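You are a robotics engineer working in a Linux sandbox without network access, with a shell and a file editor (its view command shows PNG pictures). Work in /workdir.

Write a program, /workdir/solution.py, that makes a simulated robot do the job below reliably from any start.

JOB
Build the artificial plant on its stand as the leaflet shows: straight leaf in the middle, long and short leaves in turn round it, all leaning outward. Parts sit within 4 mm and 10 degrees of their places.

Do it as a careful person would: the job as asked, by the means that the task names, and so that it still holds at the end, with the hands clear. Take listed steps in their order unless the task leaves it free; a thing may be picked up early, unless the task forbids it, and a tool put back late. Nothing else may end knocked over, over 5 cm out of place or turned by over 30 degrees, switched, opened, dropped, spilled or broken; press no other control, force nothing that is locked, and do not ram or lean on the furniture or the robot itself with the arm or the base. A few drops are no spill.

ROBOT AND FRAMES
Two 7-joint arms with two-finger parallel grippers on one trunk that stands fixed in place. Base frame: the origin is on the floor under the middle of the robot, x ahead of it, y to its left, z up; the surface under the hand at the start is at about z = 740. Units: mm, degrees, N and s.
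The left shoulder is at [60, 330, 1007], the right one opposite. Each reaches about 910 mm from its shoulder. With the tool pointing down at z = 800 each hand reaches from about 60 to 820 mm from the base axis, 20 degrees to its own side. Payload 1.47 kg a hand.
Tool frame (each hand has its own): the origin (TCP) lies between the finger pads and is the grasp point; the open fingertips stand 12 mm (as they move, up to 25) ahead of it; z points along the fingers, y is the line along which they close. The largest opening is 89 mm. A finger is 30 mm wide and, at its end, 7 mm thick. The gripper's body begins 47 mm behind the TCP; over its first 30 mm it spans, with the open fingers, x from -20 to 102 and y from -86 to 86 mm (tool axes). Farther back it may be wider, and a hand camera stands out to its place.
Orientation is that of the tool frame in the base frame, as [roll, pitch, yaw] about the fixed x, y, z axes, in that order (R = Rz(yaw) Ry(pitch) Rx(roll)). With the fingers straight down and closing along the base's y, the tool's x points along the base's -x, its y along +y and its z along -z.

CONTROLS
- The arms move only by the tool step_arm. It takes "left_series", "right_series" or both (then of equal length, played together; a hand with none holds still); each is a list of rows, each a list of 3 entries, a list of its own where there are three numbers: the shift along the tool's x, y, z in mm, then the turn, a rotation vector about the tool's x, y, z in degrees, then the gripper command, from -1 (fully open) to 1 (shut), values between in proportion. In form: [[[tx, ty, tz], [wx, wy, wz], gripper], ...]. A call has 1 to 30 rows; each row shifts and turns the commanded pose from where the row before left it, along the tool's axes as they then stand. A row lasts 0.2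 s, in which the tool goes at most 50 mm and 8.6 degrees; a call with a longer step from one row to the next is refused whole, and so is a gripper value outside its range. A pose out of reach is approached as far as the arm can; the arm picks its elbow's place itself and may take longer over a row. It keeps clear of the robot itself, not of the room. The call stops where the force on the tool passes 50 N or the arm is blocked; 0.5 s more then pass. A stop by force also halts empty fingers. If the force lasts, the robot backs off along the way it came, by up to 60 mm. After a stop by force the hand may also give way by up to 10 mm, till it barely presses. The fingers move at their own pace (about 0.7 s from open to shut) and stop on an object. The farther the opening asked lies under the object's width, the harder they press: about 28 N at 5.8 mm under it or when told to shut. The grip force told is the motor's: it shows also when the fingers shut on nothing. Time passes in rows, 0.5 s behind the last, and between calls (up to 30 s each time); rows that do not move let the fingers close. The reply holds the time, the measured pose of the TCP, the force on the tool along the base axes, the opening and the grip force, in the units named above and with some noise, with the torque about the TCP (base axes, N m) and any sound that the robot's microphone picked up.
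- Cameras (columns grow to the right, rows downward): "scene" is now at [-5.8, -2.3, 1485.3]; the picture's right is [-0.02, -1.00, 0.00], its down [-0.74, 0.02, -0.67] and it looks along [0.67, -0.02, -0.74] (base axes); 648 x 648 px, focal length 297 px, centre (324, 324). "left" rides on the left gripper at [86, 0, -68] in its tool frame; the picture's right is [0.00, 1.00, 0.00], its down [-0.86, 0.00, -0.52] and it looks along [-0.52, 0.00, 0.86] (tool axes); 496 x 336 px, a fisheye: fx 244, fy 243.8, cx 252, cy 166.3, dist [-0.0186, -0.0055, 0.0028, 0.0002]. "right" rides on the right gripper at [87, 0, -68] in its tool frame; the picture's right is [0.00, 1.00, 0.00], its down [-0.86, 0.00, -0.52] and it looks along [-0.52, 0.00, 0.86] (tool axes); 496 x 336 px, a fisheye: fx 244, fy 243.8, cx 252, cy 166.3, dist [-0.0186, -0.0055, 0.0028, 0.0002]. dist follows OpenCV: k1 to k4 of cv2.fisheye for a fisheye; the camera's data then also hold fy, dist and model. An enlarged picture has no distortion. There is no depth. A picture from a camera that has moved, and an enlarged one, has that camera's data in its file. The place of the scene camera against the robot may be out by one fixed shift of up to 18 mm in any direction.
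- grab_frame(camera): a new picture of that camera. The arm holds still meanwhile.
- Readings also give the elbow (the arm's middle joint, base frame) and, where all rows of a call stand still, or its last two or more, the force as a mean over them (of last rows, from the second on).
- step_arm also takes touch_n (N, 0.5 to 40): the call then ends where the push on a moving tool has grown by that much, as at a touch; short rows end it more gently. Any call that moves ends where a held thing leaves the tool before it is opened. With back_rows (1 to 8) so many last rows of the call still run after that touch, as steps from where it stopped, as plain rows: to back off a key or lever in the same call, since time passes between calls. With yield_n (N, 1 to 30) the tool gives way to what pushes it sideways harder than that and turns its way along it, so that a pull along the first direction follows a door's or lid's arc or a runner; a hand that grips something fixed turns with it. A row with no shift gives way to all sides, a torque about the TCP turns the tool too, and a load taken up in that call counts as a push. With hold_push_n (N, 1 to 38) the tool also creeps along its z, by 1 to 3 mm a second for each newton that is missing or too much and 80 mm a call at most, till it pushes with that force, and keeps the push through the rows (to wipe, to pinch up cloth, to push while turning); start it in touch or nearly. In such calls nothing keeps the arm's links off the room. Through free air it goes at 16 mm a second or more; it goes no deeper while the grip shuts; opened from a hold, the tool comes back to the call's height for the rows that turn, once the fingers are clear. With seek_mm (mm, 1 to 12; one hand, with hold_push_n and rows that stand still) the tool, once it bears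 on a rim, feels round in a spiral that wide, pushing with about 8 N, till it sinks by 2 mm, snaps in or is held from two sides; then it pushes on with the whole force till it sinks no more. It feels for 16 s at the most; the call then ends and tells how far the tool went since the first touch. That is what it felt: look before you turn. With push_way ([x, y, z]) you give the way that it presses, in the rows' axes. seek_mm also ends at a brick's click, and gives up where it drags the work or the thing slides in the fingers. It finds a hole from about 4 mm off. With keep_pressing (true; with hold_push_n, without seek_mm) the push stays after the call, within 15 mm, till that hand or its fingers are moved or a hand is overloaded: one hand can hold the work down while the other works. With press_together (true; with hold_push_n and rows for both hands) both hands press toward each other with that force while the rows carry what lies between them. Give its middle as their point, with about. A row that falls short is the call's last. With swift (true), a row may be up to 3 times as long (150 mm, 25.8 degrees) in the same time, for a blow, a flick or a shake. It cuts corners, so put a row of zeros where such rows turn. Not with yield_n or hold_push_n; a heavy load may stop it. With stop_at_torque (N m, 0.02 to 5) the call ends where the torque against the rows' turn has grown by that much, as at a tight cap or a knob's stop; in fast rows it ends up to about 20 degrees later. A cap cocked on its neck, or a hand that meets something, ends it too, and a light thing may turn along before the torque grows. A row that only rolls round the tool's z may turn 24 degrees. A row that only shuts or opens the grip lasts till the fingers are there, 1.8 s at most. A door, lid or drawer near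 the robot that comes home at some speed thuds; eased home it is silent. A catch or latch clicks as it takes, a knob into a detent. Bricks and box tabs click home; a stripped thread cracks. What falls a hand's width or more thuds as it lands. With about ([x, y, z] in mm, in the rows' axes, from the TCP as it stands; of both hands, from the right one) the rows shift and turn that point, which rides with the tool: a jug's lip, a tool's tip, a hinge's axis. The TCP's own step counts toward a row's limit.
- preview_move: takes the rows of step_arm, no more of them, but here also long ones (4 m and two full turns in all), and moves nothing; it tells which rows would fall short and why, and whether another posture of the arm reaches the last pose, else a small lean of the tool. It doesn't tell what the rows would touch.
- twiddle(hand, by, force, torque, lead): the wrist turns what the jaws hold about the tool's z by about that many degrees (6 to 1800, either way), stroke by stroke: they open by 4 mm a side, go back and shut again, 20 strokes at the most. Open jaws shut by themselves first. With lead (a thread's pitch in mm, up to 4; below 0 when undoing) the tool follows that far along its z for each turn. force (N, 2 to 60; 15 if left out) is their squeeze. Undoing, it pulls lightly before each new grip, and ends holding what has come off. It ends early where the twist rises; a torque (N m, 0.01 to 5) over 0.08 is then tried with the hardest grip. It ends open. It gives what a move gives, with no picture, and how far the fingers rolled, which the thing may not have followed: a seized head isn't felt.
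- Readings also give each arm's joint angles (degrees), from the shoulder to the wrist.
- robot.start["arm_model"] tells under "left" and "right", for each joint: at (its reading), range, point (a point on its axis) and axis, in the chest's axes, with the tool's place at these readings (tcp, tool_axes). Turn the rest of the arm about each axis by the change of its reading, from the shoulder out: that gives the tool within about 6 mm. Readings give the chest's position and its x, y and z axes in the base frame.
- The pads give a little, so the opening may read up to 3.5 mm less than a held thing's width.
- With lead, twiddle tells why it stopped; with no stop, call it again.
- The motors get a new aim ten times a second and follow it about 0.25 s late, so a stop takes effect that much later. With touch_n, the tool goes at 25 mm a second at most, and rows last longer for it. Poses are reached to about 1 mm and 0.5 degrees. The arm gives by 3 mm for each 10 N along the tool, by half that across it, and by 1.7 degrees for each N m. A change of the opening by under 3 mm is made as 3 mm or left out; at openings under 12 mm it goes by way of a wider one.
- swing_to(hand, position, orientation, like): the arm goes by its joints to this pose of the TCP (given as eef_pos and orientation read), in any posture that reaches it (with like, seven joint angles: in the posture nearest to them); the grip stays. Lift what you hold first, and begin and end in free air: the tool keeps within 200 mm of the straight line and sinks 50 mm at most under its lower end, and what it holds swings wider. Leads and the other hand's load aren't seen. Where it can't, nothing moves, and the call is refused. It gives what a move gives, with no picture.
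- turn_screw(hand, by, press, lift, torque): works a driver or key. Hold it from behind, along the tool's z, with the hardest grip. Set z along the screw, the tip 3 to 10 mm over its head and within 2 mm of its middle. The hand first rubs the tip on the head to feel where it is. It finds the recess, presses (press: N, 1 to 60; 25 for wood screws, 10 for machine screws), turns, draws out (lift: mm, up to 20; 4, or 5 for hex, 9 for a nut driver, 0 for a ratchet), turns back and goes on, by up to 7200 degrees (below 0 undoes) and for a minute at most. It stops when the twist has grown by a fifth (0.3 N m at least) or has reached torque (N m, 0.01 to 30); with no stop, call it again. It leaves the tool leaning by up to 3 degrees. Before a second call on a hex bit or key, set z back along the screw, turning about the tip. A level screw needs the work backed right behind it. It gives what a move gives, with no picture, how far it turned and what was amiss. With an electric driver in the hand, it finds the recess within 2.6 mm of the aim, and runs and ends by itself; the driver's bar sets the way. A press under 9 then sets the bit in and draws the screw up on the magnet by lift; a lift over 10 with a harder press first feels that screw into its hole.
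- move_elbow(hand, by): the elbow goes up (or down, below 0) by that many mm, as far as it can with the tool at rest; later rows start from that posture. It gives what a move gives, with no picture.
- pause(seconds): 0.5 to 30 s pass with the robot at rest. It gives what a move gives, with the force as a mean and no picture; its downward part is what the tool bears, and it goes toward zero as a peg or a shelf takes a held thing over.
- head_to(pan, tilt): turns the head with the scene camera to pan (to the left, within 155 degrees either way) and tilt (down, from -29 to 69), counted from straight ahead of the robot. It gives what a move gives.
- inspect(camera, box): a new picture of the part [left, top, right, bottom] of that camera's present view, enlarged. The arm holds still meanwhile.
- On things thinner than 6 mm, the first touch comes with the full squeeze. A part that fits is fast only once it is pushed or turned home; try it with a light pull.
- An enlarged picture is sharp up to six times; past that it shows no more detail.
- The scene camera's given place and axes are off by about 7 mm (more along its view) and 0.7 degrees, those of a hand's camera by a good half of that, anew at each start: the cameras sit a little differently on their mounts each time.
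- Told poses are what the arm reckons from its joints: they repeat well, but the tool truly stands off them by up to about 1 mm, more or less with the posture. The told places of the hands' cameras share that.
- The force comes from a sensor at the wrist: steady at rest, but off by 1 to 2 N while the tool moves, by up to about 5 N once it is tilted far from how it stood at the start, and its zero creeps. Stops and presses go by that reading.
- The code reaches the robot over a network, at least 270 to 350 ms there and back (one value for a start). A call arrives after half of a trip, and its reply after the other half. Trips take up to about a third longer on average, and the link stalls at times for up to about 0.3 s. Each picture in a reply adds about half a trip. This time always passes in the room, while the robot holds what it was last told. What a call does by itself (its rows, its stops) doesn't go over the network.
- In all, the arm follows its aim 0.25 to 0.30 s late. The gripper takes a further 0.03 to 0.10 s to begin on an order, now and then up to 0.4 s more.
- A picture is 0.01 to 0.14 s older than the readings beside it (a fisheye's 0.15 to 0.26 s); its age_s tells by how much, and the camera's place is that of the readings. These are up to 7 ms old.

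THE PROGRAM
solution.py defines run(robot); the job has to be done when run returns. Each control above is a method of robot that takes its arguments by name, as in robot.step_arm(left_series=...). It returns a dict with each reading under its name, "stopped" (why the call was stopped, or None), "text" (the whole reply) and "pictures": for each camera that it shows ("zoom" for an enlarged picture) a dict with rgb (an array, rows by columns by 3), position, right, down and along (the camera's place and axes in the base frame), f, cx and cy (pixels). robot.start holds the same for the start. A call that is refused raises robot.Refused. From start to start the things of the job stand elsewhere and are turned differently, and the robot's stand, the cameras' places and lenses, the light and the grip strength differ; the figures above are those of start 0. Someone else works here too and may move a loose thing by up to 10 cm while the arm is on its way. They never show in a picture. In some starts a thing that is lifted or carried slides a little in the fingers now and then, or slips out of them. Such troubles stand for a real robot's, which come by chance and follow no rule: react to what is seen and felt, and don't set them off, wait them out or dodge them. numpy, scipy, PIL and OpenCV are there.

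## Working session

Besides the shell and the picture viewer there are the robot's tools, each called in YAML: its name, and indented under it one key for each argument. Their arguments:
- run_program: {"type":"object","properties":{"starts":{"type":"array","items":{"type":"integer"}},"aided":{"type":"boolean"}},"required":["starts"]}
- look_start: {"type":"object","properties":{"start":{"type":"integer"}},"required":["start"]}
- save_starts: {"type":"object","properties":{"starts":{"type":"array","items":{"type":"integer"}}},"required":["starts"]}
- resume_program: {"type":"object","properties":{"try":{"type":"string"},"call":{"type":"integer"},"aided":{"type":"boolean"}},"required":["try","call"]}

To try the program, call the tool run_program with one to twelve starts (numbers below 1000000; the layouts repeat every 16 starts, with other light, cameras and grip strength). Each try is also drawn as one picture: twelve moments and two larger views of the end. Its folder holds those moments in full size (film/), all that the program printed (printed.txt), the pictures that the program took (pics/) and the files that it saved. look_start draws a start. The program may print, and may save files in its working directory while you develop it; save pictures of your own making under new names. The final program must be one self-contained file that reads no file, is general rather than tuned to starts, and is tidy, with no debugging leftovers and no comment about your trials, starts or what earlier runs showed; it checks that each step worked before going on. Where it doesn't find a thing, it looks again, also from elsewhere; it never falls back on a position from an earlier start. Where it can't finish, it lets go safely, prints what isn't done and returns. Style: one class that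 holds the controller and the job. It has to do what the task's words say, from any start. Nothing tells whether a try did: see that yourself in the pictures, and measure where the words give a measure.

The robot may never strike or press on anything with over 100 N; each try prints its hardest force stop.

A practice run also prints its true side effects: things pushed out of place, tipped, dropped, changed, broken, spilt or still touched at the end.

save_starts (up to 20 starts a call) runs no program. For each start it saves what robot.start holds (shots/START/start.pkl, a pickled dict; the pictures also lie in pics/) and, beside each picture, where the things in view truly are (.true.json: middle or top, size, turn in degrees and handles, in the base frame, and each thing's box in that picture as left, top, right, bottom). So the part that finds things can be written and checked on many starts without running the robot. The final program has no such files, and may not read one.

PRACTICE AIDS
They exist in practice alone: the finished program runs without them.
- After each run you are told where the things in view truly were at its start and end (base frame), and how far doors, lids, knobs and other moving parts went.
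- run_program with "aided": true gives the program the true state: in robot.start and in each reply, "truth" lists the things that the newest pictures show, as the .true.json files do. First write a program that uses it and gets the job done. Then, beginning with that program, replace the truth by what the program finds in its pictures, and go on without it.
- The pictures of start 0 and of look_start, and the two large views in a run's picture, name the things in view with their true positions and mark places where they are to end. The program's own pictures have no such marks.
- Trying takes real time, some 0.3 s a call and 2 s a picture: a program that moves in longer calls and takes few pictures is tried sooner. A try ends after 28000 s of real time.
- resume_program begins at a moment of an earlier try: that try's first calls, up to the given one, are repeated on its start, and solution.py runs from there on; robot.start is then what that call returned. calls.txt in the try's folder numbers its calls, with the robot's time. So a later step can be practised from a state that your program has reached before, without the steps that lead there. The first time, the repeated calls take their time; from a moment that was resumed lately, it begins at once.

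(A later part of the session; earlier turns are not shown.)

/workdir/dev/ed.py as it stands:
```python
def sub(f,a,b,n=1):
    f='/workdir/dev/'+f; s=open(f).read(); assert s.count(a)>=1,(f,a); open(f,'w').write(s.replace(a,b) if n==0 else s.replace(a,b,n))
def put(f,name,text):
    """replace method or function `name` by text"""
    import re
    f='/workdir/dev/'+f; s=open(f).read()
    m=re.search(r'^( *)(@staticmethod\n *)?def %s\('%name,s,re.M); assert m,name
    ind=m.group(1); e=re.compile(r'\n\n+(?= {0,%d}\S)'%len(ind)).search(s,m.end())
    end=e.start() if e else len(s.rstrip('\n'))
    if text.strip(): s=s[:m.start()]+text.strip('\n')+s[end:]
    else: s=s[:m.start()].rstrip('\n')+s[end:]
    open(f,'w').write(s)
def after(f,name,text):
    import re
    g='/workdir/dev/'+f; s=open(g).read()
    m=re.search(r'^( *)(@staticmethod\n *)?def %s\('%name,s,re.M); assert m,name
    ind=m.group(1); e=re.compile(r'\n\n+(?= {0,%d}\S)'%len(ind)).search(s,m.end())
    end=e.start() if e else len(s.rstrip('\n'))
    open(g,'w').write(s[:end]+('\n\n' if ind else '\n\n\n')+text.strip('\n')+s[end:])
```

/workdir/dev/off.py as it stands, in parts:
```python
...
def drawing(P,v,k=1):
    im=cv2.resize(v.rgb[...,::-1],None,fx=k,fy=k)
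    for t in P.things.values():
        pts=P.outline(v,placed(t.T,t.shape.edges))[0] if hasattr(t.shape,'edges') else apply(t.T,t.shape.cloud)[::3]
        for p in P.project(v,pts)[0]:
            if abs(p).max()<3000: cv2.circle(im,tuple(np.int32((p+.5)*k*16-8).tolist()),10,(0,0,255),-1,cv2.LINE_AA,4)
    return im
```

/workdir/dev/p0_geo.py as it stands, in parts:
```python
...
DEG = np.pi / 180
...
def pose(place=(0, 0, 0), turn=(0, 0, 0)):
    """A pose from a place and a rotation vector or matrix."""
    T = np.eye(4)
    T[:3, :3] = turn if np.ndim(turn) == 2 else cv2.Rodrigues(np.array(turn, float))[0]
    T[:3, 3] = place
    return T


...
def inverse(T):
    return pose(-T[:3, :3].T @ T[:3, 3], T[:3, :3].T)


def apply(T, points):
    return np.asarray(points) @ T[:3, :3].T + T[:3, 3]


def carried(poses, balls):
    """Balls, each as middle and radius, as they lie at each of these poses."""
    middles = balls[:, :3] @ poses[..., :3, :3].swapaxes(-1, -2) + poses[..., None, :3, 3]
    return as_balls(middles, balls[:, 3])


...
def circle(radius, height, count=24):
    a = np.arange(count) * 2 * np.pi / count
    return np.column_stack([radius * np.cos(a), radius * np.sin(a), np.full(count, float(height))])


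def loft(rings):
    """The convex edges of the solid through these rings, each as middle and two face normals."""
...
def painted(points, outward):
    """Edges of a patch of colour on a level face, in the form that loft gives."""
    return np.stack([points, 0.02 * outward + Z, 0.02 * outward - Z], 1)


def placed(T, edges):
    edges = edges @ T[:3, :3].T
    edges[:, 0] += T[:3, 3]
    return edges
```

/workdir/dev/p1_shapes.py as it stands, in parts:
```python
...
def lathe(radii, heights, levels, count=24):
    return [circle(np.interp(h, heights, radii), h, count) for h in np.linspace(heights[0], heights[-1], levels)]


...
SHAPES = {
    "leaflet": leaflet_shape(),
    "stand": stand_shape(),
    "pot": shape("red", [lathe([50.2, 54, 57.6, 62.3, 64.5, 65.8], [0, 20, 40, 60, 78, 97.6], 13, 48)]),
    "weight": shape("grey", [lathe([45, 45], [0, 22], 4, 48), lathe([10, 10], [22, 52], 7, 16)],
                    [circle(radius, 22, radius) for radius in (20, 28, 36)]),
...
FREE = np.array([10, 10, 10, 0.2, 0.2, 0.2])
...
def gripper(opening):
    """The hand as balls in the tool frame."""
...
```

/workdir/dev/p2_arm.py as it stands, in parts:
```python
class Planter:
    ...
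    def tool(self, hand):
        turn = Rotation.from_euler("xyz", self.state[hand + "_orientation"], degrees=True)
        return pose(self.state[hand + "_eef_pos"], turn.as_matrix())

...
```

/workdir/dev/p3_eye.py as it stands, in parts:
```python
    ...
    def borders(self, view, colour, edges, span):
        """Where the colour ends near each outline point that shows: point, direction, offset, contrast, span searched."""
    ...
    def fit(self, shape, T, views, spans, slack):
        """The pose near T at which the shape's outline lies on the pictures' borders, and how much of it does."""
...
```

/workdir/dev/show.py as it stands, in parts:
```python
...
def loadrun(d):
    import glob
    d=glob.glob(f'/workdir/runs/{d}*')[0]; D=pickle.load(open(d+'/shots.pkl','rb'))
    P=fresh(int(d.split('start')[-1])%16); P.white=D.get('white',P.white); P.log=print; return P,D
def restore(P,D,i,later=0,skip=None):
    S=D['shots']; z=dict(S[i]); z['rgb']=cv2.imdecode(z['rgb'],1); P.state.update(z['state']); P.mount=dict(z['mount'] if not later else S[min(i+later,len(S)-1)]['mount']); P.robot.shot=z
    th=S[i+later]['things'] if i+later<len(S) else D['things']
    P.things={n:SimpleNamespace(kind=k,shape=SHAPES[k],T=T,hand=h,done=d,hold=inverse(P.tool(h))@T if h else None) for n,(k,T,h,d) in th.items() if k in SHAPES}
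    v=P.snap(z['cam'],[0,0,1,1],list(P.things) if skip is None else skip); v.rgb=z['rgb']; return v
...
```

run_program:
  starts: [15,0,1,2]
  aided: true

```text
start 15: the program ran to its end; ended at 2429 s after 1156 calls; force stops 0; side effects: ap heart is still touched; picture: runs/015_start15/film.png
truly, at the start (base frame, mm): three-legged plant stand middle [517.0, 102.0, 774.0], turned 145.0 degrees; clay pot middle [528.0, 357.0, 789.0], turned -94.0 degrees; cement weight middle [585.0, 563.0, 766.0], turned -91.0 degrees; pebble disc middle [472.0, -95.0, 761.0], turned 61.0 degrees; long leaf middle [670.0, -100.0, 748.0], turned 176.0 degrees; short leaf middle [659.0, 391.0, 751.0], turned -20.0 degrees; long leaf middle [772.0, -161.0, 836.0], turned 92.0 degrees; short leaf middle [697.0, 378.0, 751.0], turned -7.0 degrees; long leaf middle [811.0, -250.0, 762.0], turned 91.0 degrees; short leaf middle [735.0, 197.0, 751.0], turned 76.0 degrees; straight leaf middle [622.0, -311.0, 745.0], turned -9.0 degrees; long leaf rack middle [758.0, -189.0, 754.0], turned -88.0 degrees; short leaf rack middle [755.0, 335.0, 754.0], turned -90.0 degrees
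truly, at the end (base frame, mm): three-legged plant stand middle [360.0, 26.0, 774.0], turned 124.0 degrees; clay pot middle [349.0, 18.0, 830.0], turned -122.0 degrees; cement weight middle [349.0, 19.0, 813.0], turned -116.0 degrees; pebble disc middle [349.0, 18.0, 864.0], turned 69.0 degrees; long leaf middle [340.0, 73.0, 936.0], turned -171.0 degrees; short leaf middle [294.0, 39.0, 914.0], turned -111.0 degrees; long leaf middle [306.0, -16.0, 936.0], turned -51.0 degrees; short leaf middle [394.0, 55.0, 914.0], turned 129.0 degrees; long leaf middle [398.0, -1.0, 936.0], turned 66.0 degrees; short leaf middle [358.0, -39.0, 914.0], turned 9.0 degrees; straight leaf middle [467.0, 161.0, 892.0], turned 23.0 degrees; short leaf rack middle [755.0, 335.0, 754.0], turned -90.0 degrees; plant leaflet middle [919.0, 100.0, 873.0], turned -90.0 degrees; long leaf rack middle [764.0, -187.0, 754.0], turned -87.0 degrees
Looking again: the long leaf 2 does not go into its slot.
Looking again: the straight leaf 1 was not brought to its place.
Looking again: the straight leaf 1 was not brought to its place.
Looking again: the straight leaf 1 was not brought to its place.
Looking again: the straight leaf 1 was not brought to its place.
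Looking again: the straight leaf 1 was not brought to its place.
                              ^^^^^^^^^^^^^^^^^^^^^^^^^^^^^^^^^^^^^^
SystemError: too many troubles

start 0: the program ran to its end; ended at 1735 s after 754 calls; force stops 0; side effects: none; picture: runs/015_start0/film.png
truly, at the start (base frame, mm): three-legged plant stand middle [705.0, -63.0, 774.0], turned -90.0 degrees; clay pot middle [679.0, 103.0, 789.0], turned 15.0 degrees; cement weight middle [525.0, 340.0, 766.0], turned -4.0 degrees; pebble disc middle [537.0, -179.0, 761.0], turned 92.0 degrees; long leaf middle [713.0, -238.0, 748.0], turned -25.0 degrees; short leaf middle [664.0, 306.0, 751.0], turned 99.0 degrees; long leaf middle [681.0, -372.0, 746.0], turned -32.0 degrees; short leaf middle [919.0, 213.0, 751.0], turned 178.0 degrees; long leaf middle [759.0, -462.0, 748.0], turned -108.0 degrees; short leaf middle [487.0, 29.0, 751.0], turned 87.0 degrees; straight leaf middle [900.0, -493.0, 745.0], turned -32.0 degrees
truly, at the end (base frame, mm): three-legged plant stand middle [355.0, 6.0, 774.0], turned -110.0 degrees; clay pot middle [367.0, 0.0, 830.0], turned -51.0 degrees; cement weight middle [367.0, 2.0, 813.0], turned -16.0 degrees; pebble disc middle [366.0, 0.0, 864.0], turned 130.0 degrees; long leaf middle [713.0, -238.0, 748.0], turned -25.0 degrees; short leaf middle [419.0, -19.0, 914.0], turned 69.0 degrees; long leaf middle [681.0, -372.0, 746.0], turned -32.0 degrees; short leaf middle [907.0, 305.0, 751.0], turned 157.0 degrees; long leaf middle [759.0, -462.0, 748.0], turned -108.0 degrees; short leaf middle [322.0, -38.0, 914.0], turned -49.0 degrees; straight leaf middle [900.0, -493.0, 745.0], turned -32.0 degrees; short leaf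 rack middle [805.0, 185.0, 754.0], turned -90.0 degrees
Looking again: the short leaf 1 is not where it was seen.
Looking again: the short leaf 1 is not where it was seen.
Looking again: the short leaf 1 is not where it was seen.
Looking again: the short leaf 1 is not where it was seen.
Looking again: the short leaf 1 is not where it was seen.
                              ^^^^^^^^^^^^^^^^^^^^^^^^^^^^^^^^^^^^^^
SystemError: too many troubles

start 1: the program ran to its end; ended at 2786 s after 1431 calls; force stops 0; side effects: ap heart is still touched; picture: runs/015_start1/film.png
truly, at the start (base frame, mm): three-legged plant stand middle [647.0, 0.0, 774.0], turned -90.0 degrees; clay pot middle [494.0, 178.0, 789.0], turned -73.0 degrees; cement weight middle [424.0, 344.0, 766.0], turned 175.0 degrees; pebble disc middle [526.0, -216.0, 761.0], turned 160.0 degrees; long leaf middle [726.0, -113.0, 748.0], turned 81.0 degrees; short leaf middle [671.0, 345.0, 751.0], turned -34.0 degrees; long leaf middle [596.0, -226.0, 760.0], turned -60.0 degrees; short leaf middle [811.0, 281.0, 751.0], turned 172.0 degrees; long leaf middle [494.0, -324.0, 746.0], turned -113.0 degrees; short leaf middle [778.0, 85.0, 751.0], turned -166.0 degrees; straight leaf middle [743.0, -429.0, 745.0], turned -89.0 degrees; short leaf rack middle [757.0, 261.0, 754.0], turned -99.0 degrees
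truly, at the end (base frame, mm): three-legged plant stand middle [338.0, 4.0, 774.0], turned -110.0 degrees; clay pot middle [353.0, -1.0, 830.0], turned -75.0 degrees; cement weight middle [354.0, -1.0, 813.0], turned -174.0 degrees; pebble disc middle [353.0, -1.0, 864.0], turned -169.0 degrees; long leaf middle [363.0, -55.0, 936.0], turned 11.0 degrees; short leaf middle [343.0, 57.0, 914.0], turned -169.0 degrees; long leaf middle [396.0, 35.0, 936.0], turned 131.0 degrees; short leaf middle [309.0, -39.0, 914.0], turned -49.0 degrees; long leaf middle [301.0, 18.0, 936.0], turned -109.0 degrees; short leaf middle [408.0, -20.0, 914.0], turned 71.0 degrees; straight leaf middle [353.0, -1.0, 1000.0], turned -49.0 degrees; short leaf rack middle [756.0, 256.0, 754.0], turned -100.0 degrees
Looking again: the short leaf 3 is not where it was seen.
Looking again: the long leaf 3 does not go into its slot.
Looking again: the long leaf 3 does not go into its slot.
Looking again: the fingers met something on their way to the long leaf 3.
Looking again: the disc has moved.
Looking again: the straight leaf 1 was not brought to its place.
Looking again: the disc has moved.
                              ^^^^^^^^^^^^^^^^^^^^^^^^^^^^^^^^^^^^^^
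SystemError: too many troubles

start 2: the program ran to its end; ended at 3487 s after 1855 calls; force stops 1, the hardest at 50 N; side effects: ap leaf2 is still touched; picture: runs/015_start2/film.png
truly, at the start (base frame, mm): three-legged plant stand middle [676.0, -34.0, 774.0], turned 144.0 degrees; clay pot middle [620.0, 190.0, 789.0], turned -90.0 degrees; cement weight middle [559.0, 356.0, 766.0], turned -159.0 degrees; pebble disc middle [524.0, -225.0, 761.0], turned -174.0 degrees; long leaf middle [480.0, 28.0, 748.0], turned -19.0 degrees; short leaf middle [742.0, 427.0, 751.0], turned 173.0 degrees; long leaf middle [786.0, -216.0, 746.0], turned 175.0 degrees; short leaf middle [773.0, 235.0, 814.0], turned 90.0 degrees; long leaf middle [693.0, -367.0, 755.0], turned -155.0 degrees; short leaf middle [701.0, 144.0, 751.0], turned 18.0 degrees; straight leaf middle [790.0, -396.0, 745.0], turned 120.0 degrees
truly, at the end (base frame, mm): three-legged plant stand middle [361.0, 9.0, 774.0], turned 124.0 degrees; clay pot middle [348.0, 4.0, 830.0], turned -177.0 degrees; cement weight middle [347.0, 4.0, 813.0], turned 161.0 degrees; pebble disc middle [347.0, 5.0, 864.0], turned -114.0 degrees; long leaf middle [297.0, 28.0, 936.0], turned -114.0 degrees; short leaf middle [400.0, -20.0, 914.0], turned 66.0 degrees; long leaf middle [357.0, -49.0, 975.0], turned 5.0 degrees; short leaf middle [300.0, -29.0, 914.0], turned -54.0 degrees; long leaf middle [392.0, 37.0, 936.0], turned 126.0 degrees; short leaf middle [341.0, 63.0, 914.0], turned -174.0 degrees; straight leaf middle [789.0, -397.0, 745.0], turned 120.0 degrees; long leaf rack middle [725.0, -270.0, 754.0], turned -90.0 degrees
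Looking again: the other hand met something.
Looking again: the long leaf 1 does not go into its slot.
Looking again: the long leaf 1 does not go into its slot.
Looking again: the long leaf 2 does not go into its slot.
Looking again: the long leaf 1 is not where it was seen.
Looking again: the long leaf 1 does not go into its slot.
Looking again: the disc has moved.
Looking again: the disc has moved.
                              ^^^^^^^^^^^^^^^^^^^^^^^^^^^^^^^^^^^^^^
SystemError: too many troubles
```

```bash
cd /workdir/dev; grep -h '^real' ../runs/015*/log.txt; ./lg 015_start15 | awk '/== insert/{p=1} /== (adv|survey)/{p=0} p' | grep -v '^disc' | cut -c1-110 | awk '/^refit/{printf "r%s/%s ", $(NF-5>0?6:5), $NF; next} {print}' | head -120
```

```text
real 1026.11 cpu 150.23 sim 1734.50 calls 754
real 1883.49 cpu 199.85 sim 2783.80 calls 1431
real 1602.31 cpu 182.29 sim 2428.90 calls 1156
real 2357.50 cpu 250.95 sim 3485.60 calls 1855
== insert [short leaf 1] @ 219
r0.42/4.03 r0.39/0.35 error [ 4.6 1. 45.1] [-0. 0.2 -0.4]
inserted -0.49
r0.56/2.59 leaf in slot [ 1. -2.1 1. ] [-1.6 0.6 -1.9]
== insert [short leaf 3] @ 265
r0.49/2.56 r0.43/1.38 error [-0.1 -1.2 35.5] [-0.7 0.9 1.3]
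inserted -0.55
r0.57/3.12 leaf in slot [-0.1 -0.8 -1.3] [-0.6 -0.2 -3. ]
== insert [short leaf 2] @ 318
r0.46/2.80 r0.40/1.73 error [ 5.5 -1.6 42.8] [-0.3 -0.2 -1.7]
inserted -0.25
r0.50/1.98 leaf in slot [0.7 1.5 0.8] [-1.1 -0.2 1.7]
== insert [long leaf 2] @ 370
r0.44/3.03 r0.42/6.49 error [ 1.8 10.2 42.9] [ 1. -0.2 -6.1]
r0.43/1.93 error [ 1.1 -6.1 43.9] [-1.4 -0.6 -1.6]
r0.41/2.80 error [ 0.3 -3.1 46.1] [-0.6 0.6 -2.6]
r0.38/0.60 error [ 1.1 10. 47.8] [-0.1 -0.3 -0.3]
r0.38/0.28 error [-6. -4.5 33.7] [-0.6 0.1 -0.5]
r0.38/0.64 error [ 3.5 -1.1 45.2] [-0.3 -0.5 -0.2]
inserted 21.62
r0.39/0.58 error [ 5.2 4.2 42.3] [ 0.3 0.3 -0.4]
inserted 21.65
r0.38/0.46 error [-0. -0.5 41.6] [-0. -0.1 0.4]
r0.38/0.94 error [-2.3 -7.6 38.5] [ 0.7 -0.1 0.4]
inserted 22.01
r0.38/0.49 error [ 8.5 -4.1 41.6] [-0.8 -0.5 -0.3]
inserted 21.95
r0.39/1.06 error [-9.7 2.9 41.6] [-0.7 -0. -0.9]
inserted 21.75
r0.38/0.55 error [-4.2 6.2 37.7] [-0.3 -0.4 0.7]
inserted 21.67
r0.38/0.55 error [ 8.5 -7.3 40.9] [ 0. -0.7 0.3]
inserted 21.63
r0.39/0.94 error [ 5.8 5.1 38.9] [-1.2 -0.5 -0.5]
inserted 21.42
r0.38/1.08 error [-7.5 -4.3 40. ] [ 0.7 0.6 -0.8]
inserted 22.00
r0.37/1.42 error [ 1.2 -0.1 50. ] [-0.9 0.2 -1.2]
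inserted 22.10
== free_hands [] @ 534
== set_aside [long leaf 2] @ 539
above -3.00
== insert [long leaf 1] @ 601
r0.35/6.55 r0.43/3.28 error [ -5.7 -16.7 16.1] [-1.9 0.3 2.4]
r0.39/1.58 error [ 3.6 4.2 45.1] [ 0.1 0.1 -1.6]
inserted -0.89
r0.57/3.48 leaf in slot [ 1. -0.5 1.3] [-3.2 0.6 1.2]
== insert [long leaf 2] @ 660
r0.46/1.24 r0.44/5.17 error [ 1. 10.7 40.2] [1.7 0.1 4.8]
r0.46/1.65 error [ 4.4 -1.2 38.7] [ 0. -0.5 1.5]
inserted 19.57
r0.44/1.60 error [-0.2 1.3 43.8] [-1.6 0.2 0.8]
inserted 20.47
r0.47/7.72 error [-0.9 0.9 43.4] [ 1.3 0.1 -7.2]
r0.48/3.89 error [-0.1 -4.7 36. ] [-0.3 0.2 4.2]
r0.46/1.66 error [ 4.5 -9.5 33.3] [-0.1 -0.2 1.8]
inserted -2.47
r0.55/3.72 leaf in slot [-0.3 -0.6 0.6] [-1.1 0. -3.5]
== insert [long leaf 3] @ 744
r0.42/13.39 r0.35/2.21 error [ 5. 9. 32.6] [ 1.4 -0.7 1. ]
r0.36/1.50 error [-0.1 3.9 34.8] [ 0.6 -0.1 -1.3]
inserted 21.50
r0.37/7.06 error [ 2.9 9.2 35.7] [ 0.3 -0.1 6.9]
r0.42/19.53 error [-0.6 6.1 44.4] [ -0.8 -0.5 -19.9]
r0.35/1.95 error [-2.7 1.7 45.4] [-1.8 -0.2 0.5]
inserted -0.57
r0.48/4.40 leaf in slot [1.5 2.6 1.2] [-2.3 -0.7 -3.7]
== insert [straight leaf 1] @ 813
TROUBLE the straight leaf 1 was not brought to its place
== free_hands [] @ 814
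== set_aside [straight leaf 1] @ 817
above -0.88
== insert [straight leaf 1] @ 883
TROUBLE the straight leaf 1 was not brought to its place
== free_hands [] @ 885
== insert [straight leaf 1] @ 947
TROUBLE the straight leaf 1 was not brought to its place
== free_hands [] @ 948
== set_aside [straight leaf 1] @ 951
above -4.81
== insert [straight leaf 1] @ 1018
TROUBLE the straight leaf 1 was not brought to its place
== free_hands [] @ 1019
== set_aside [straight leaf 1] @ 1022
above -2.93
== insert [straight leaf 1] @ 1089
TROUBLE the straight leaf 1 was not brought to its place
== free_hands [] @ 1091
== set_aside [straight leaf 1] @ 1094
above -3.23
== insert [straight leaf 1] @ 1155
TROUBLE the straight leaf 1 was not brought to its place
Traceback (most recent call last):
 File "solution.py", line 1468, in run
 MODE(P)
 ~~~~^^^
 File "solution.py", line 1474, in MODE
 P.build()
 ~~~~~~~^^
 File "solution.py", line 1400, in build
 self.advance(self.remaining()[0])
 ~~~~~~~~~~~~^^^^^^^^^^^^^^^^^^^^^
 File "solution.py", line 1453, in call
 return getattr(Planter, name)(self, *a, **k)
 ~~~~~~~~~~~~~~~~~~~~~~^^^^^^^^^^^^^^^
 File "solution.py", line 1372, in advance
 self.insert(name)
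 ~~~~~~~~~~~^^^^^^
 File "solution.py", line 1453, in call
 return getattr(Planter, name)(self, *a, **k)
 ~~~~~~~~~~~~~~~~~~~~~~^^^^^^^^^^^^^^^
 File "solution.py", line 1294, in insert
 slot = inverse(disc.T) @ self.bring(name, self.seats(thing.kind), 60, TARGETS)
 ~~~~~~~~~~^^^^^^^^^^^^^^^^^^^^^^^^^^^^^^^^^^^^^^^^^^^
 File "solution.py", line 1094, in bring
 self.require(self.travel(hand, postures[k, 0]) and self.holds(hand), f"the {name} was not brought to its plac
 ~~~~~~~~~~~~^^^^^^^^^^^^^^^^^^^^^^^^^^^^^^^^^^^^^^^^^^^^^^^^^^^^^^^^^^^^^^^^^^^^^^^^^^^^^^^^^^^^^^^^^^^^^^^^^
 File "solution.py", line 1446, in require
 if getattr(self, "bad", 0) > MAXBAD: raise SystemError("too many troubles")
 ^^^^^^^^^^^^^^^^^^^^^^^^^^^^^^^^^^^^^^
```

```bash
cd /workdir/dev; export OMP_NUM_THREADS=1; ./lg 015_start15 all | awk '/@ 370/{p=1} p' | grep -n 'shot' | sed -n '1,3p;14,17p'; ./lg 015_start15 all | awk '/@ 744/{p=1} p' | grep 'shot' | sed -n '2,11p' | tr '\n' ' '
```

```text
10: #379 shot 107 right
11: #380 shot 108 left
12: #381 shot 109 right
79: #431 shot 120 left
80: #432 shot 121 right
95: #443 shot 122 left
96: #444 shot 123 right
 #752 shot 204 left  #753 shot 205 right  #758 shot 206 left  #759 shot 207 right  #761 shot 208 left  #762 shot 209 right  #770 shot 210 left  #771 shot 211 right  #776 shot 212 left  #777 shot 213 right 
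```

```bash
cd /workdir/dev; export OMP_NUM_THREADS=1; python - <<'E'
exec(open('ed.py').read())
sub('off.py',"    for t in P.things.values():\n        pts","    for t in [t for t in P.things.values() if t.hand] or P.things.values():\n        pts")
E
python show.py 015_start15 121++,122+,121r,122r,208++,209+,210++,211+ 496 4
```

```text
(no output)
```

View /tmp/s.png

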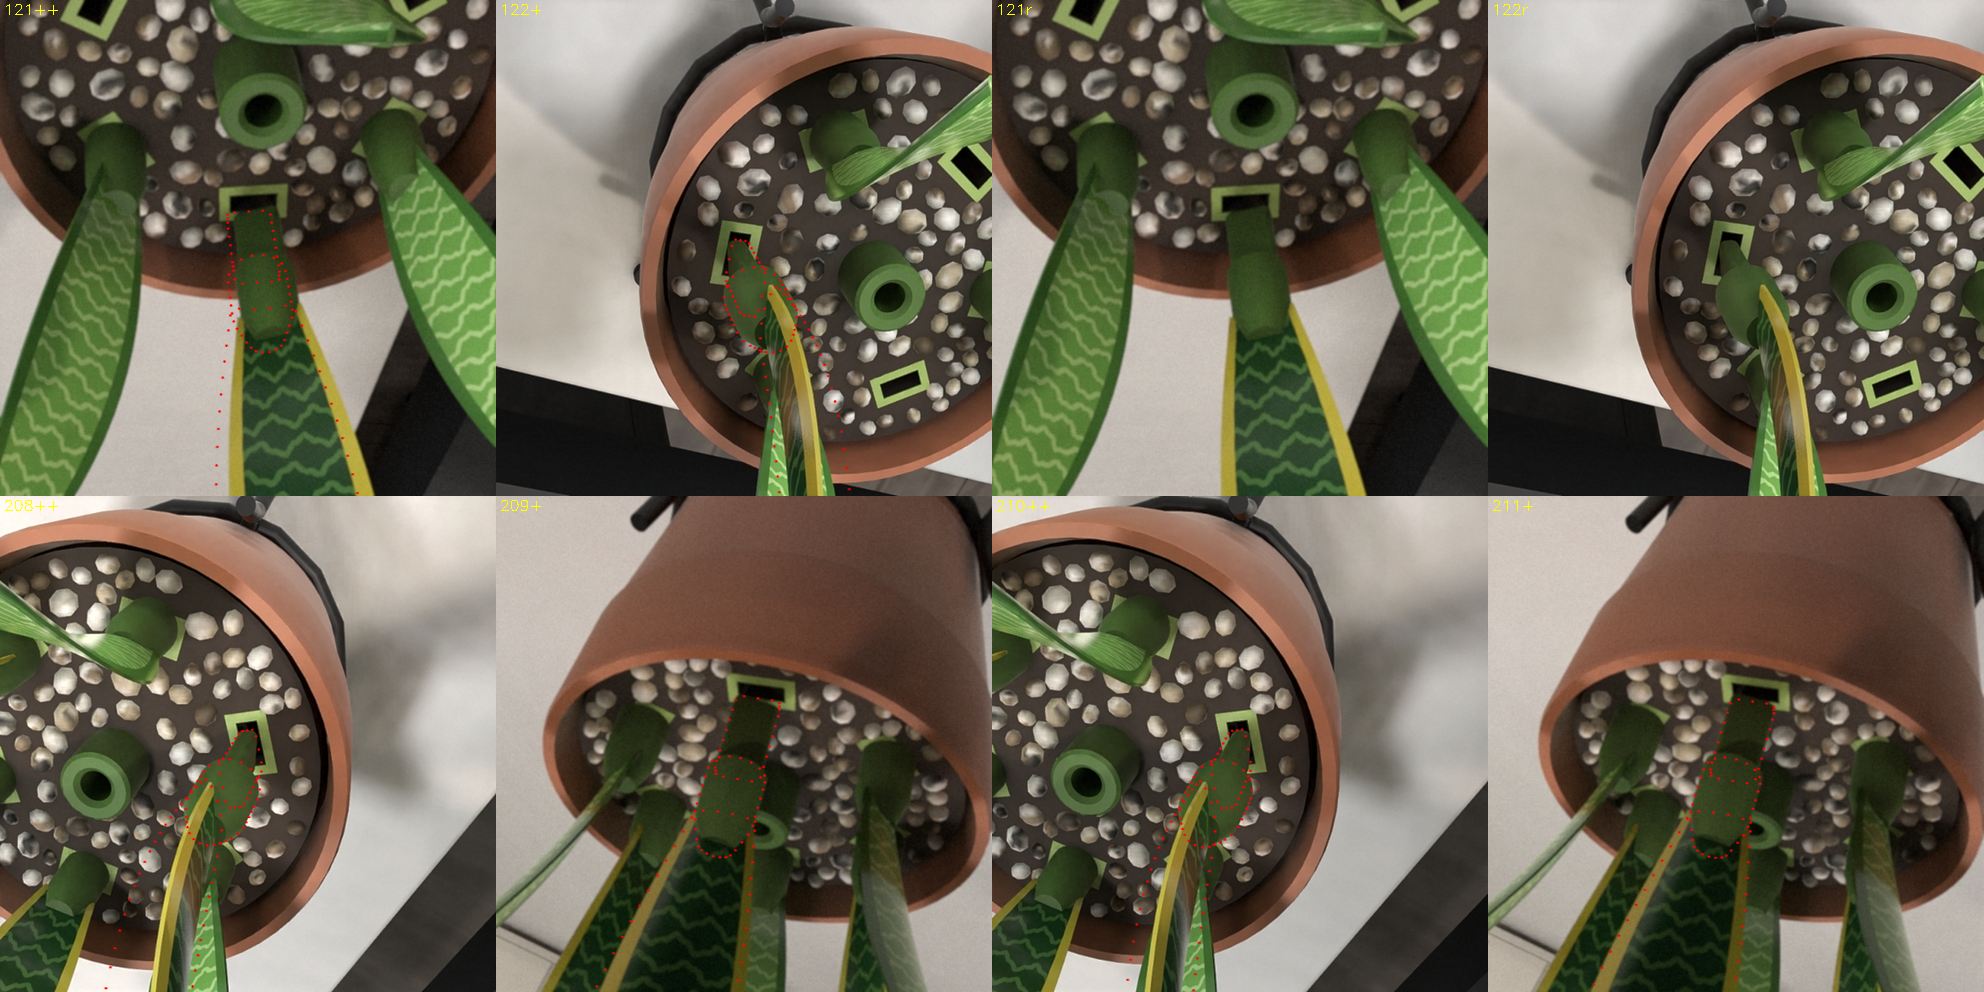

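```bash
cd /workdir/dev; ./lg 015_start0 | awk '/@ 3[0-9][0-9]/{p=1} p' | cut -c1-140 | head -60; ./lg 015_start0 all | grep -A26 '== drag' | cut -c1-190 | head -50
```

```text
== advance [short] @ 319
refit short leaf 1 2 0.66 [ 0.2 -0.1 -2.6] 1.17
== drag [short leaf 1] @ 325
drag short leaf 1 [-76.9 213.3 -0. ] [-197.2 128.8 -0. ] [ 0.7 -0.2 -0.7] [ 7.5 81.5 0. 38.8 14.4 14.8 -17.5]
== advance [short] @ 333
refit short leaf 1 2 0.00 [0. 0. 0.] 0.00
TROUBLE the short leaf 1 is not where it was seen
== free_hands [] @ 339
== survey [70] @ 344
leaflet 7.24
leaf 19651 2165 [ 894. -491. 754.] [0.6 0.8 0. ] 3 straight 0.64
leaf 14103 2417 [ 752. -457. 756.] [ 0.9 -0.3 -0. ] 5 long 0.70
leaf 10111 2126 [ 700. -285. 754.] [0.2 1. 0. ] 6 short 0.36
 closer 2 long 0.66
leaf 7294 1492 [911. 234. 755.] [ 0.2 1. -0.1] 6 short 0.53
 closer 2 short 0.66
leaf 4522 1522 [ 683. -371. 755.] [0.5 0.8 0. ] 6 long 0.65
== advance [short] @ 386
refit short leaf 1 2 0.69 [-0.2 0.4 -0.4] 0.38
== drag [short leaf 1] @ 390
drag short leaf 1 [-29.4 106. 0. ] [-208.7 131.2 0. ] [ 0.7 -0.2 -0.7] [ 5.6 80.3 0. 38.9 16.3 19. -21.2]
== advance [short] @ 398
refit short leaf 1 2 0.00 [0. 0. 0.] 0.00
TROUBLE the short leaf 1 is not where it was seen
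== free_hands [] @ 402
== survey [70] @ 407
leaflet 7.19
leaf 17004 1892 [ 902. -489. 752.] [-0.5 -0.9 -0. ] 3 straight 0.62
leaf 11352 1938 [ 756. -456. 752.] [-0.9 0.4 -0. ] 5 long 0.72
leaf 8149 1989 [ 692. -308. 753.] [0.3 1. 0. ] 6 long 0.21
 closer 2 short 0.49
leaf 6295 1599 [ 683. -376. 753.] [ 0.5 0.8 -0. ] 6 long 0.68
leaf 3716 1389 [918. 258. 754.] [0.1 1. 0. ] 6 short 0.39
 closer 2 short 0.48
leaf 1389 589 [907. 254. 772.] [-0.1 -1. 0. ] 6 short 0.39
 closer 2 short 0.32
leaf 799 291 [ 736. -180. 756.] [-0.6 -0.6 0.5] 6 short 0.38
 closer 2 short 0.68
leaf 483 31 [929. 245. 744.] [-0.1 -1. -0. ] 6 short 0.38
 closer 2 short 0.46
leaf 439 29 [899. 245. 790.] [ 0. -1. -0.1] 6 short 0.38
 closer 2 short 0.35
leaf 410 65 [ 896. -129. 837.] [-0.4 -0.2 -0.9] 5 short 0.19
 closer 2 short 0.18
leaf 272 13 [ 925. -266. 753.] [-1. -0. -0.] 0 None 0
 closer 2 long 0.15
leaf 223 10 [ 906. -231. 754.] [-1. 0.1 -0.1] 0 None 0
 closer 2 short 0.17
leaf 208 64 [ 628. -340. 944.] [ 0.5 -0.7 -0.4] 4 long 0.04
 closer 2 short 0.03
leaf 141 13 [ 877. -222. 801.] [-0. -0.3 -0.9] 6 short 0.26
 closer 2 short 0.30
leaf 125 4 [ 748. -190. 745.] [ 0.5 0.5 -0.8] 6 short 0.38
 closer 2 short 0.65
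leaf 121 4 [903. 242. 756.] [0.1 1. 0. ] 6 short 0.37
 closer 2 short 0.37
== survey [70] @ 508
leaflet 7.25
leaf 22092 2255 [ 894. -492. 756.] [-0.6 -0.8 0. ] 4 straight 0.45
 closer 2 straight 0.62
== drag [short leaf 1] @ 325
drag short leaf 1 [-76.9 213.3 -0. ] [-197.2 128.8 -0. ] [ 0.7 -0.2 -0.7] [ 7.5 81.5 0. 38.8 14.4 14.8 -17.5]
 #326 step l 1 [828.3 300.1 985.6] [-1 46 0 57 14 54 59] w 0.0 F [ 1.2 0.2 -0.8] 
 #327 step l 13 [913.2 220. 812.4] [ 3 75 10 46 -5 15 -6] w 0.0 F [ 1.4 0.6 -1. ] off 0.67 0.14 
 #328 step l 1 [913. 220.2 811.8] [ 3 75 10 46 -5 15 -6] w 0.0 F [ 1.4 -0.1 -0.6] off 0.59 0.27 
 #329 step l 30 T [913.6 220.3 774.1] [ 3 81 10 40 -5 14 -7] w 0.0 F [1.5 0.3 0.5] stopped in row 30 (left hand): the force on the tool changed by as much as was asked; the commanded pose no
 #330 step l 30 [832.3 430.1 768.9] [-32 65 30 81 -12 -1 -28] w 0.0 F [3.9 0.5 3.5] 
 #331 step l 18 [719.2 352.1 768.5] [-28 47 25 116 -7 -22 -22] w 0.0 F [4.3 1.9 5. ] off 6.96 0.86 SHORT
 #332 step l 4 [716.3 349.3 803.6] [-29 41 26 118 -6 -18 -21] w 0.0 F [ 1.1 0.6 -0.5] off 6.35 0.62 SHORT
 #333 step l 1 [716.6 349.3 804. ] [-30 42 27 118 -7 -18 -21] w 40.0 F [ 0.9 0. -0.4] 
== advance [short] @ 333
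 #334 step l 10 [711.3 338.9 907.1] [-32 30 35 100 -20 35 -62] w 40.0 F [ 1.2 -0.2 -0.3] off 0.98 0.45 
 #335 step l 7 [673.7 331.5 945.1] [-37 24 42 100 -19 49 -87] w 40.0 F [ 1.4 0.2 -0.6] off 0.73 0.63 
 #336 swin l 0 [673. 331.3 945.8] [ -2 19 1 101 2 47 -100] w 40.0 F [ 1.1 0.1 -0.5] 
 #337 shot 101 left
 #338 step l 18 [647.7 462.8 935.2] [-26 22 0 103 54 58 -83] w 40.0 F [ 1.2 -0.1 -0.7] off 1.32 0.28 
 #339 shot 102 left
refit short leaf 1 2 0.00 [0. 0. 0.] 0.00
TROUBLE the short leaf 1 is not where it was seen
== free_hands [] @ 339
 #340 step l 1 [647.8 462.9 935.2] [-26 22 0 103 54 58 -83] w 56.0 F [ 1. -0.3 -0.6] 
 #341 step l 4 [626.9 490.1 970.5] [-28 18 -2 102 51 64 -82] w 56.0 F [ 1.5 0.4 -0.8] off 0.87 0.00 
 #342 step l 18 [ 330. 499.5 1148.4] [-31 -28 -1 114 0 95 -32] w 56.0 F [ 1.2 0.1 -0.9] off 1.68 0.14 
 #343 step r 1 [ 329.3 -499.4 1150.6] [ -9 -30 -15 113 -8 96 -23] w 46.8 F [-0.3 0. 0.2] 
 #344 step r 1 [ 329.3 -499.4 1150.6] [ -9 -30 -15 113 -8 96 -23] w 46.8 F [0. 0.1 0.1] off 0.00 0.00 
== survey [70] @ 344
 #345 step l 6 [ 332.3 400.2 1117.9] [-27 -64 2 148 16 68 -28] w 56.0 F [ 1. 0.7 -0.6] off 0.90 0.26 
--
== drag [short leaf 1] @ 390
drag short leaf 1 [-29.4 106. 0. ] [-208.7 131.2 0. ] [ 0.7 -0.2 -0.7] [ 5.6 80.3 0. 38.9 16.3 19. -21.2]
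 #391 step l 1 [823.3 171.5 993. ] [ 18 54 -8 41 -6 63 -45] w 0.0 F [1.2 0.5 0. ] 
 #392 step l 8 [911.2 243.4 814.3] [ 5 73 1 45 14 19 -20] w 0.0 F [1.4 0.6 0. ] off 2.35 0.31 
 #393 step l 1 [910.2 243.4 811.3] [ 5 73 1 46 14 19 -20] w 0.0 F [ 1.4 0.4 -0.3] off 1.19 0.13 
 #394 step l 30 T [910.8 243.5 774.2] [ 5 80 1 40 14 18 -20] w 0.0 F [ 1.5 0.5 -0.4] stopped in row 27 (left hand): the force on the tool changed by as much as was asked; the commanded pose 
 #395 step l 30 [758.6 368.5 769.1] [-28 51 30 104 14 -11 -45] w 0.0 F [4.8 0. 4.6] 
 #396 step l 7 [703.9 375.4 768.9] [-38 47 36 118 11 -17 -46] w 0.0 F [ 4.4 -0.7 5.3] off 5.34 0.37 SHORT
 #397 step l 4 [701.4 376. 804.4] [-38 41 37 120 13 -13 -44] w 0.0 F [ 0.9 -0.1 -0.7] off 5.18 0.54 SHORT
 #398 step l 1 [701.6 375.6 804.8] [-38 41 37 119 13 -13 -44] w 40.0 F [ 0.6 0. -0.9] 
== advance [short] @ 398
 #399 step l 17 [664. 333.4 956. ] [-24 20 29 98 -17 53 -85] w 40.0 F [ 1.3 -0.1 0. ] off 1.05 0.20 
 #400 shot 129 left
 #401 step l 18 [712.5 418.4 939.6] [-18 41 9 65 8 75 16] w 40.0 F [ 0.7 0.1 -0.4] off 1.14 0.31 
 #402 shot 130 left
refit short leaf 1 2 0.00 [0. 0. 0.] 0.00
TROUBLE the short leaf 1 is not where it was seen
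== free_hands [] @ 402
 #403 step l 1 [712.5 418.6 939.8] [-18 41 9 65 8 74 16] w 56.0 F [0.4 0.2 0.1] 
 #404 step l 4 [710.4 430. 988.2] [-18 41 8 56 8 83 16] w 56.0 F [ 0.9 -0.2 -0.4] off 0.49 0.10 
 #405 step l 22 [ 330.2 499.8 1150.6] [-32 -28 -1 113 0 95 -32] w 56.0 F [ 0.8 -0.1 -0.4] off 0.66 0.17 
 #406 step r 1 [ 329.4 -499.9 1149.6] [ -5 -30 -18 113 -9 96 -22] w 62.8 F [ 0.1 -0.3 0.2] 
```

```bash
cd /workdir/dev; ./lg 015_start2 all | grep -B12 -A8 'TROUBLE the other hand met' | cut -c1-230; ./lg 015_start2 all | grep -B3 -A2 '50 N\|passed\|blocked' | cut -c1-260 | head -30; ./lg 015_start1 all | grep -B8 'TROUBLE the fingers met' | cut -c1-200; for s in 1 2; do ./lg 015_start$s | grep -A3 '== drag' | cut -c1-120; done
```

```text
 #320 shot 97 left
 #321 shot 98 right
refit short leaf 3 2 0.37 [-0.3 -1. 4.1] 14.26
 #322 step r 28 [ 329.6 -500.5 1148.7] [-28 -28 -3 114 -1 95 -31] w 24.8 F [0.8 0.1 0.7] off 1.45 0.30 
meeting 3.17 [ 552.7 -108. 934.1] [-0.1 0.6 -0.8] [-0.2 -0.1 -1. ] [ 34.8 39.8 0. 71.8 10.4 76.1 120.7] [ 11.2 13.8 0. 111. 43.3 60.6 34.9]
 #323 step l 6 [545.1 -55.3 892.2] [ 38 40 -4 72 13 76 120] w 14.0 F [-0.1 0.2 -0.3] off 0.58 0.29 
 #324 step r 24 [ 557.7 -150.4 988.3] [-10 11 17 107 37 68 39] w 24.8 F [ 0.5 -0.1 -0.6] off 2.06 0.23 
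 #325 shot 99 left
 #326 shot 100 right
refit short leaf 3 2 0.39 [-0.9 -1. -2. ] 1.85
 #327 step r 1 [ 557.5 -147.1 988.3] [ -9 11 17 106 35 68 39] w 24.8 F [ 0.8 0. -0.9] off 1.72 0.40 
 #328 step r 14 T [ 552. -114.1 940.6] [ -6 14 19 111 36 59 39] w 24.8 F [ 0.6 -1.4 -1.3] stopped in row 14 (right hand): the force on the tool changed by as much as was asked (hand on the other arm); the commanded pose now lies o
TROUBLE the other hand met something
== free_hands [] @ 328
 #329 step r 1 [ 551.8 -115.2 939.5] [ -6 14 18 111 37 59 38] w 40.0 F [-1.8 -3.5 -2.7] 
 #330 step r 4 [ 555.6 -144.7 980.2] [ -8 11 17 108 35 66 39] w 40.8 F [ 0.5 -0.4 -0.7] off 0.88 0.14 
 #331 step r 24 [ 329.9 -500. 1150.9] [-23 -28 -6 113 -3 95 -29] w 40.8 F [0.3 0.2 0.3] off 0.91 0.37 
 #332 step l 4 [546.4 -52.7 937.3] [ 37 38 -4 67 13 82 120] w 14.0 F [ 0.2 0.4 -0.1] off 1.64 0.10 
== set_aside [short leaf 3] @ 332
 #333 step l 6 [549.8 105.4 904.3] [ 34 34 -11 79 2 88 114] w 14.0 F [0.3 0. 0. ] off 1.49 0.48 
 #334 step l 16 [403.3 496.9 822.6] [ 26 32 -27 120 -36 79 98] w 14.0 F [ 0.7 -0.1 0.7] off 1.20 0.36 
 #1623 step r 20 [ 329.8 -499.8 1150. ] [-22 -28 -7 113 -3 95 -28] w 46.8 F [ 0.2 -0.1 0.2] off 0.28 0.14 
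 #1624 step l 4 [ 352.7 -62.8 1071.7] [ 32 18 33 78 -17 102 -110] w 4.0 F [-0.2 0.5 0.3] off 0.67 0.00 
== set_aside [long leaf 1] @ 1624
 #1625 step l 30 [ 401.3 -6.9 1035.8] [ 21 20 28 80 -4 102 -111] w 4.0 F [ 0.6 -0.6 1.2] stopped in row 6 (left hand): the force on the tool passed its limit at 50 N (the readings are from after the stop); the commanded pose is now the measured one off 572.64 
TROUBLE the long leaf 1 was not brought to its place
 #1626 step l 30 T [ 401.6 -8.1 1034.9] [ 21 20 28 80 -4 101 -111] w 4.0 F [0.4 0. 1.4] stopped in row 3 (left hand): the force on the tool changed by as much as was asked; the commanded pose now lies on the row's line, as far along as the tool got off 139.48 
 #1054 step r 1 [ 329.8 -500. 1150.2] [-31 -28 -1 113 0 95 -32] w 28.7 F [-1.2 -0.9 -0.2] 
 #1055 step r 30 [524. 184.6 962.2] [ 20 40 30 72 9 59 -66] w 28.7 F [-1. -0.6 -0.4] 
 #1056 step r 9 [369.2 352.4 866.9] [ 39 58 35 63 4 49 -73] w 28.7 F [-0.5 -0.9 -0.6] off 2.25 0.34 
 #1057 step r 6 [387.2 334.4 821.8] [ 38 61 32 63 2 48 -74] w 28.7 F [-0.3 -0.9 -0.5] off 0.63 0.44 
 #1058 shot 297 right
refit long leaf 3 1 0.63 [ 0.1 -1.5 0. ] 0.08
 #1059 step r 1 [380.3 343.3 801.9] [ 40 63 32 62 2 47 -74] w 28.7 F [-0.5 -1. 0. ] off 1.36 0.12 
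 #1060 step r 15 T [383.5 355. 799.2] [ 42 65 31 59 1 46 -73] w 28.7 F [-1.2 -0.5 0.2] stopped in row 11 (right hand): the arm was blocked (forearm on something outside); the commanded pose is now the
TROUBLE the fingers met something on their way to the long leaf 3
== drag [short leaf 3] @ 343
drag short leaf 3 [39.7 96.6 0. ] [-82.9 178.4 0. ] [ 0.3 0.2 -0.9] [ 6.5 61.7 0. 60.4 -22.1 43.1 56.4]
== advance [short] @ 352
refit short leaf 3 2 0.00 [ 8.7 8.2 -3. ] 5.97
== drag [long leaf 1] @ 1417
drag long leaf 1 [ -5.3 160.6 0. ] [-127.5 203.1 0. ] [ 0.3 0.1 -1. ] [ 7.4 55.6 0. 69.9 4.8 38.5 -13.9]
== advance [long] @ 1425
refit long leaf 1 2 0.00 [0. 0. 0.] 0.00
```

```bash
cd /workdir/dev; export OMP_NUM_THREADS=1; cat > /tmp/a.py <<'E'
exec(open('/workdir/dev/show.py').read())
P,D=loadrun('015_start2'); v=restore(P,D,99); v2=restore(P,D,100)
L=P.tool('left'); R=P.tool('right'); R[:3,3]=[552,-114.1,940.6]
a=carried(L,gripper(14)); b=carried(R,gripper(25)); d=cdist(a[:,:3],b[:,:3])-a[:,3:]-b[:,3]
for k in np.argsort(d.ravel())[:5]:
    i,j=divmod(k,len(b)); print(d[i,j].round(1),gripper(14)[i],gripper(25)[j])
print(inverse(L)@R)
# socket geometry from the close calibration views
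np.set_printoptions(precision=2); res=[]
for run in('015_start15','015_start1'):
  P,D=loadrun(run)
  for i,z in enumerate(D['shots']):
    th=z['things']
    if 'disc' in th and th['disc'][1][2,3]>850 and not th['disc'][2] and not th['disc'][3]:
        v=restore(P,D,i,skip=list(th)); T=P.things['disc'].T
        T,m=P.fit(SHAPES['disc'],T,[v],[3,2,1,.5,.5],FREE/3)
        if m<.6: continue
        ring=circle(1,0,36); o=[]
        for e in (painted(ring*4.8+18*Z,-ring),loft(lathe([10.5,10.5],[0,18],6,36))):
            f=P.borders(v,'green',placed(T,e),1.5); f=f[f[:,7]>.5]; I=inverse(T); res.append(np.c_[apply(I,f[:,:3]),f[:,3:6]@I[:3,:3].T,f[:,6]])
        along=np.linspace(-.6,.6,5)[:,None]
        e=np.concatenate([painted(40*X+out*far+along*side,np.tile(-out,(5,1))) for out,far,side in((X,2.9,6.4*Y),(-X,2.9,6.4*Y),(Y,6.4,2.9*X),(-Y,6.4,2.9*X))])
        for k in range(6):
            TT=T@pose(turn=k*60*DEG*Z); f=P.borders(v,'green',placed(TT,e),1); f=f[f[:,7]>.5]; I=inverse(TT); res.append(np.c_[apply(I,f[:,:3]),f[:,3:6]@I[:3,:3].T,f[:,6]])
R=np.vstack(res); r=np.hypot(R[:,0],R[:,1]); radial=(R[:,:2]*R[:,3:5]).sum(1)/r
for nm,k in(('hole',r<6),('socket',(r>8)&(r<12)&(R[:,2]>1))):
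    print(nm,k.sum(),np.linalg.lstsq(np.c_[radial[k],R[k,5]],R[k,6],rcond=None)[0])
for d in(X,-X,Y,-Y): k=(r>20)&(R[:,3:6]@d>.6); print(d,k.sum(),np.median(R[k,6]))
E
python /tmp/a.py; python show.py 015_start2 99,100 496 2
```

```text
17.7 [   0.   16. -112.   38.] [  0.  -30.5 -35.9  17. ]
17.9 [  0.  20. -74.  25.] [ -8.  -19.5   6.1   7. ]
18.8 [   0.   16. -112.   38.] [ -1.  -26.5 -18.9  14. ]
19.1 [  0.   25.  -35.9  17. ] [-15.  -19.5  25.1   0. ]
19.1 [  0.  20. -74.  25.] [ -6.  -21.5  -4.9   9. ]
[[ -0.5  -0.5   0.6 -61.9]
 [  0.7  -0.7   0.1  -1.8]
 [  0.4   0.5   0.8 -44.7]
 [  0.    0.    0.    1. ]]
hole 142 [-1.15 -1.41]
socket 550 [-0.27 -1.33]
[1. 0. 0.] 540 0.8307241946035046
[-1. -0. -0.] 538 0.8012522907284236
[0. 1. 0.] 492 0.8181124244658291
[-0. -1. -0.] 490 0.827174459306797
```

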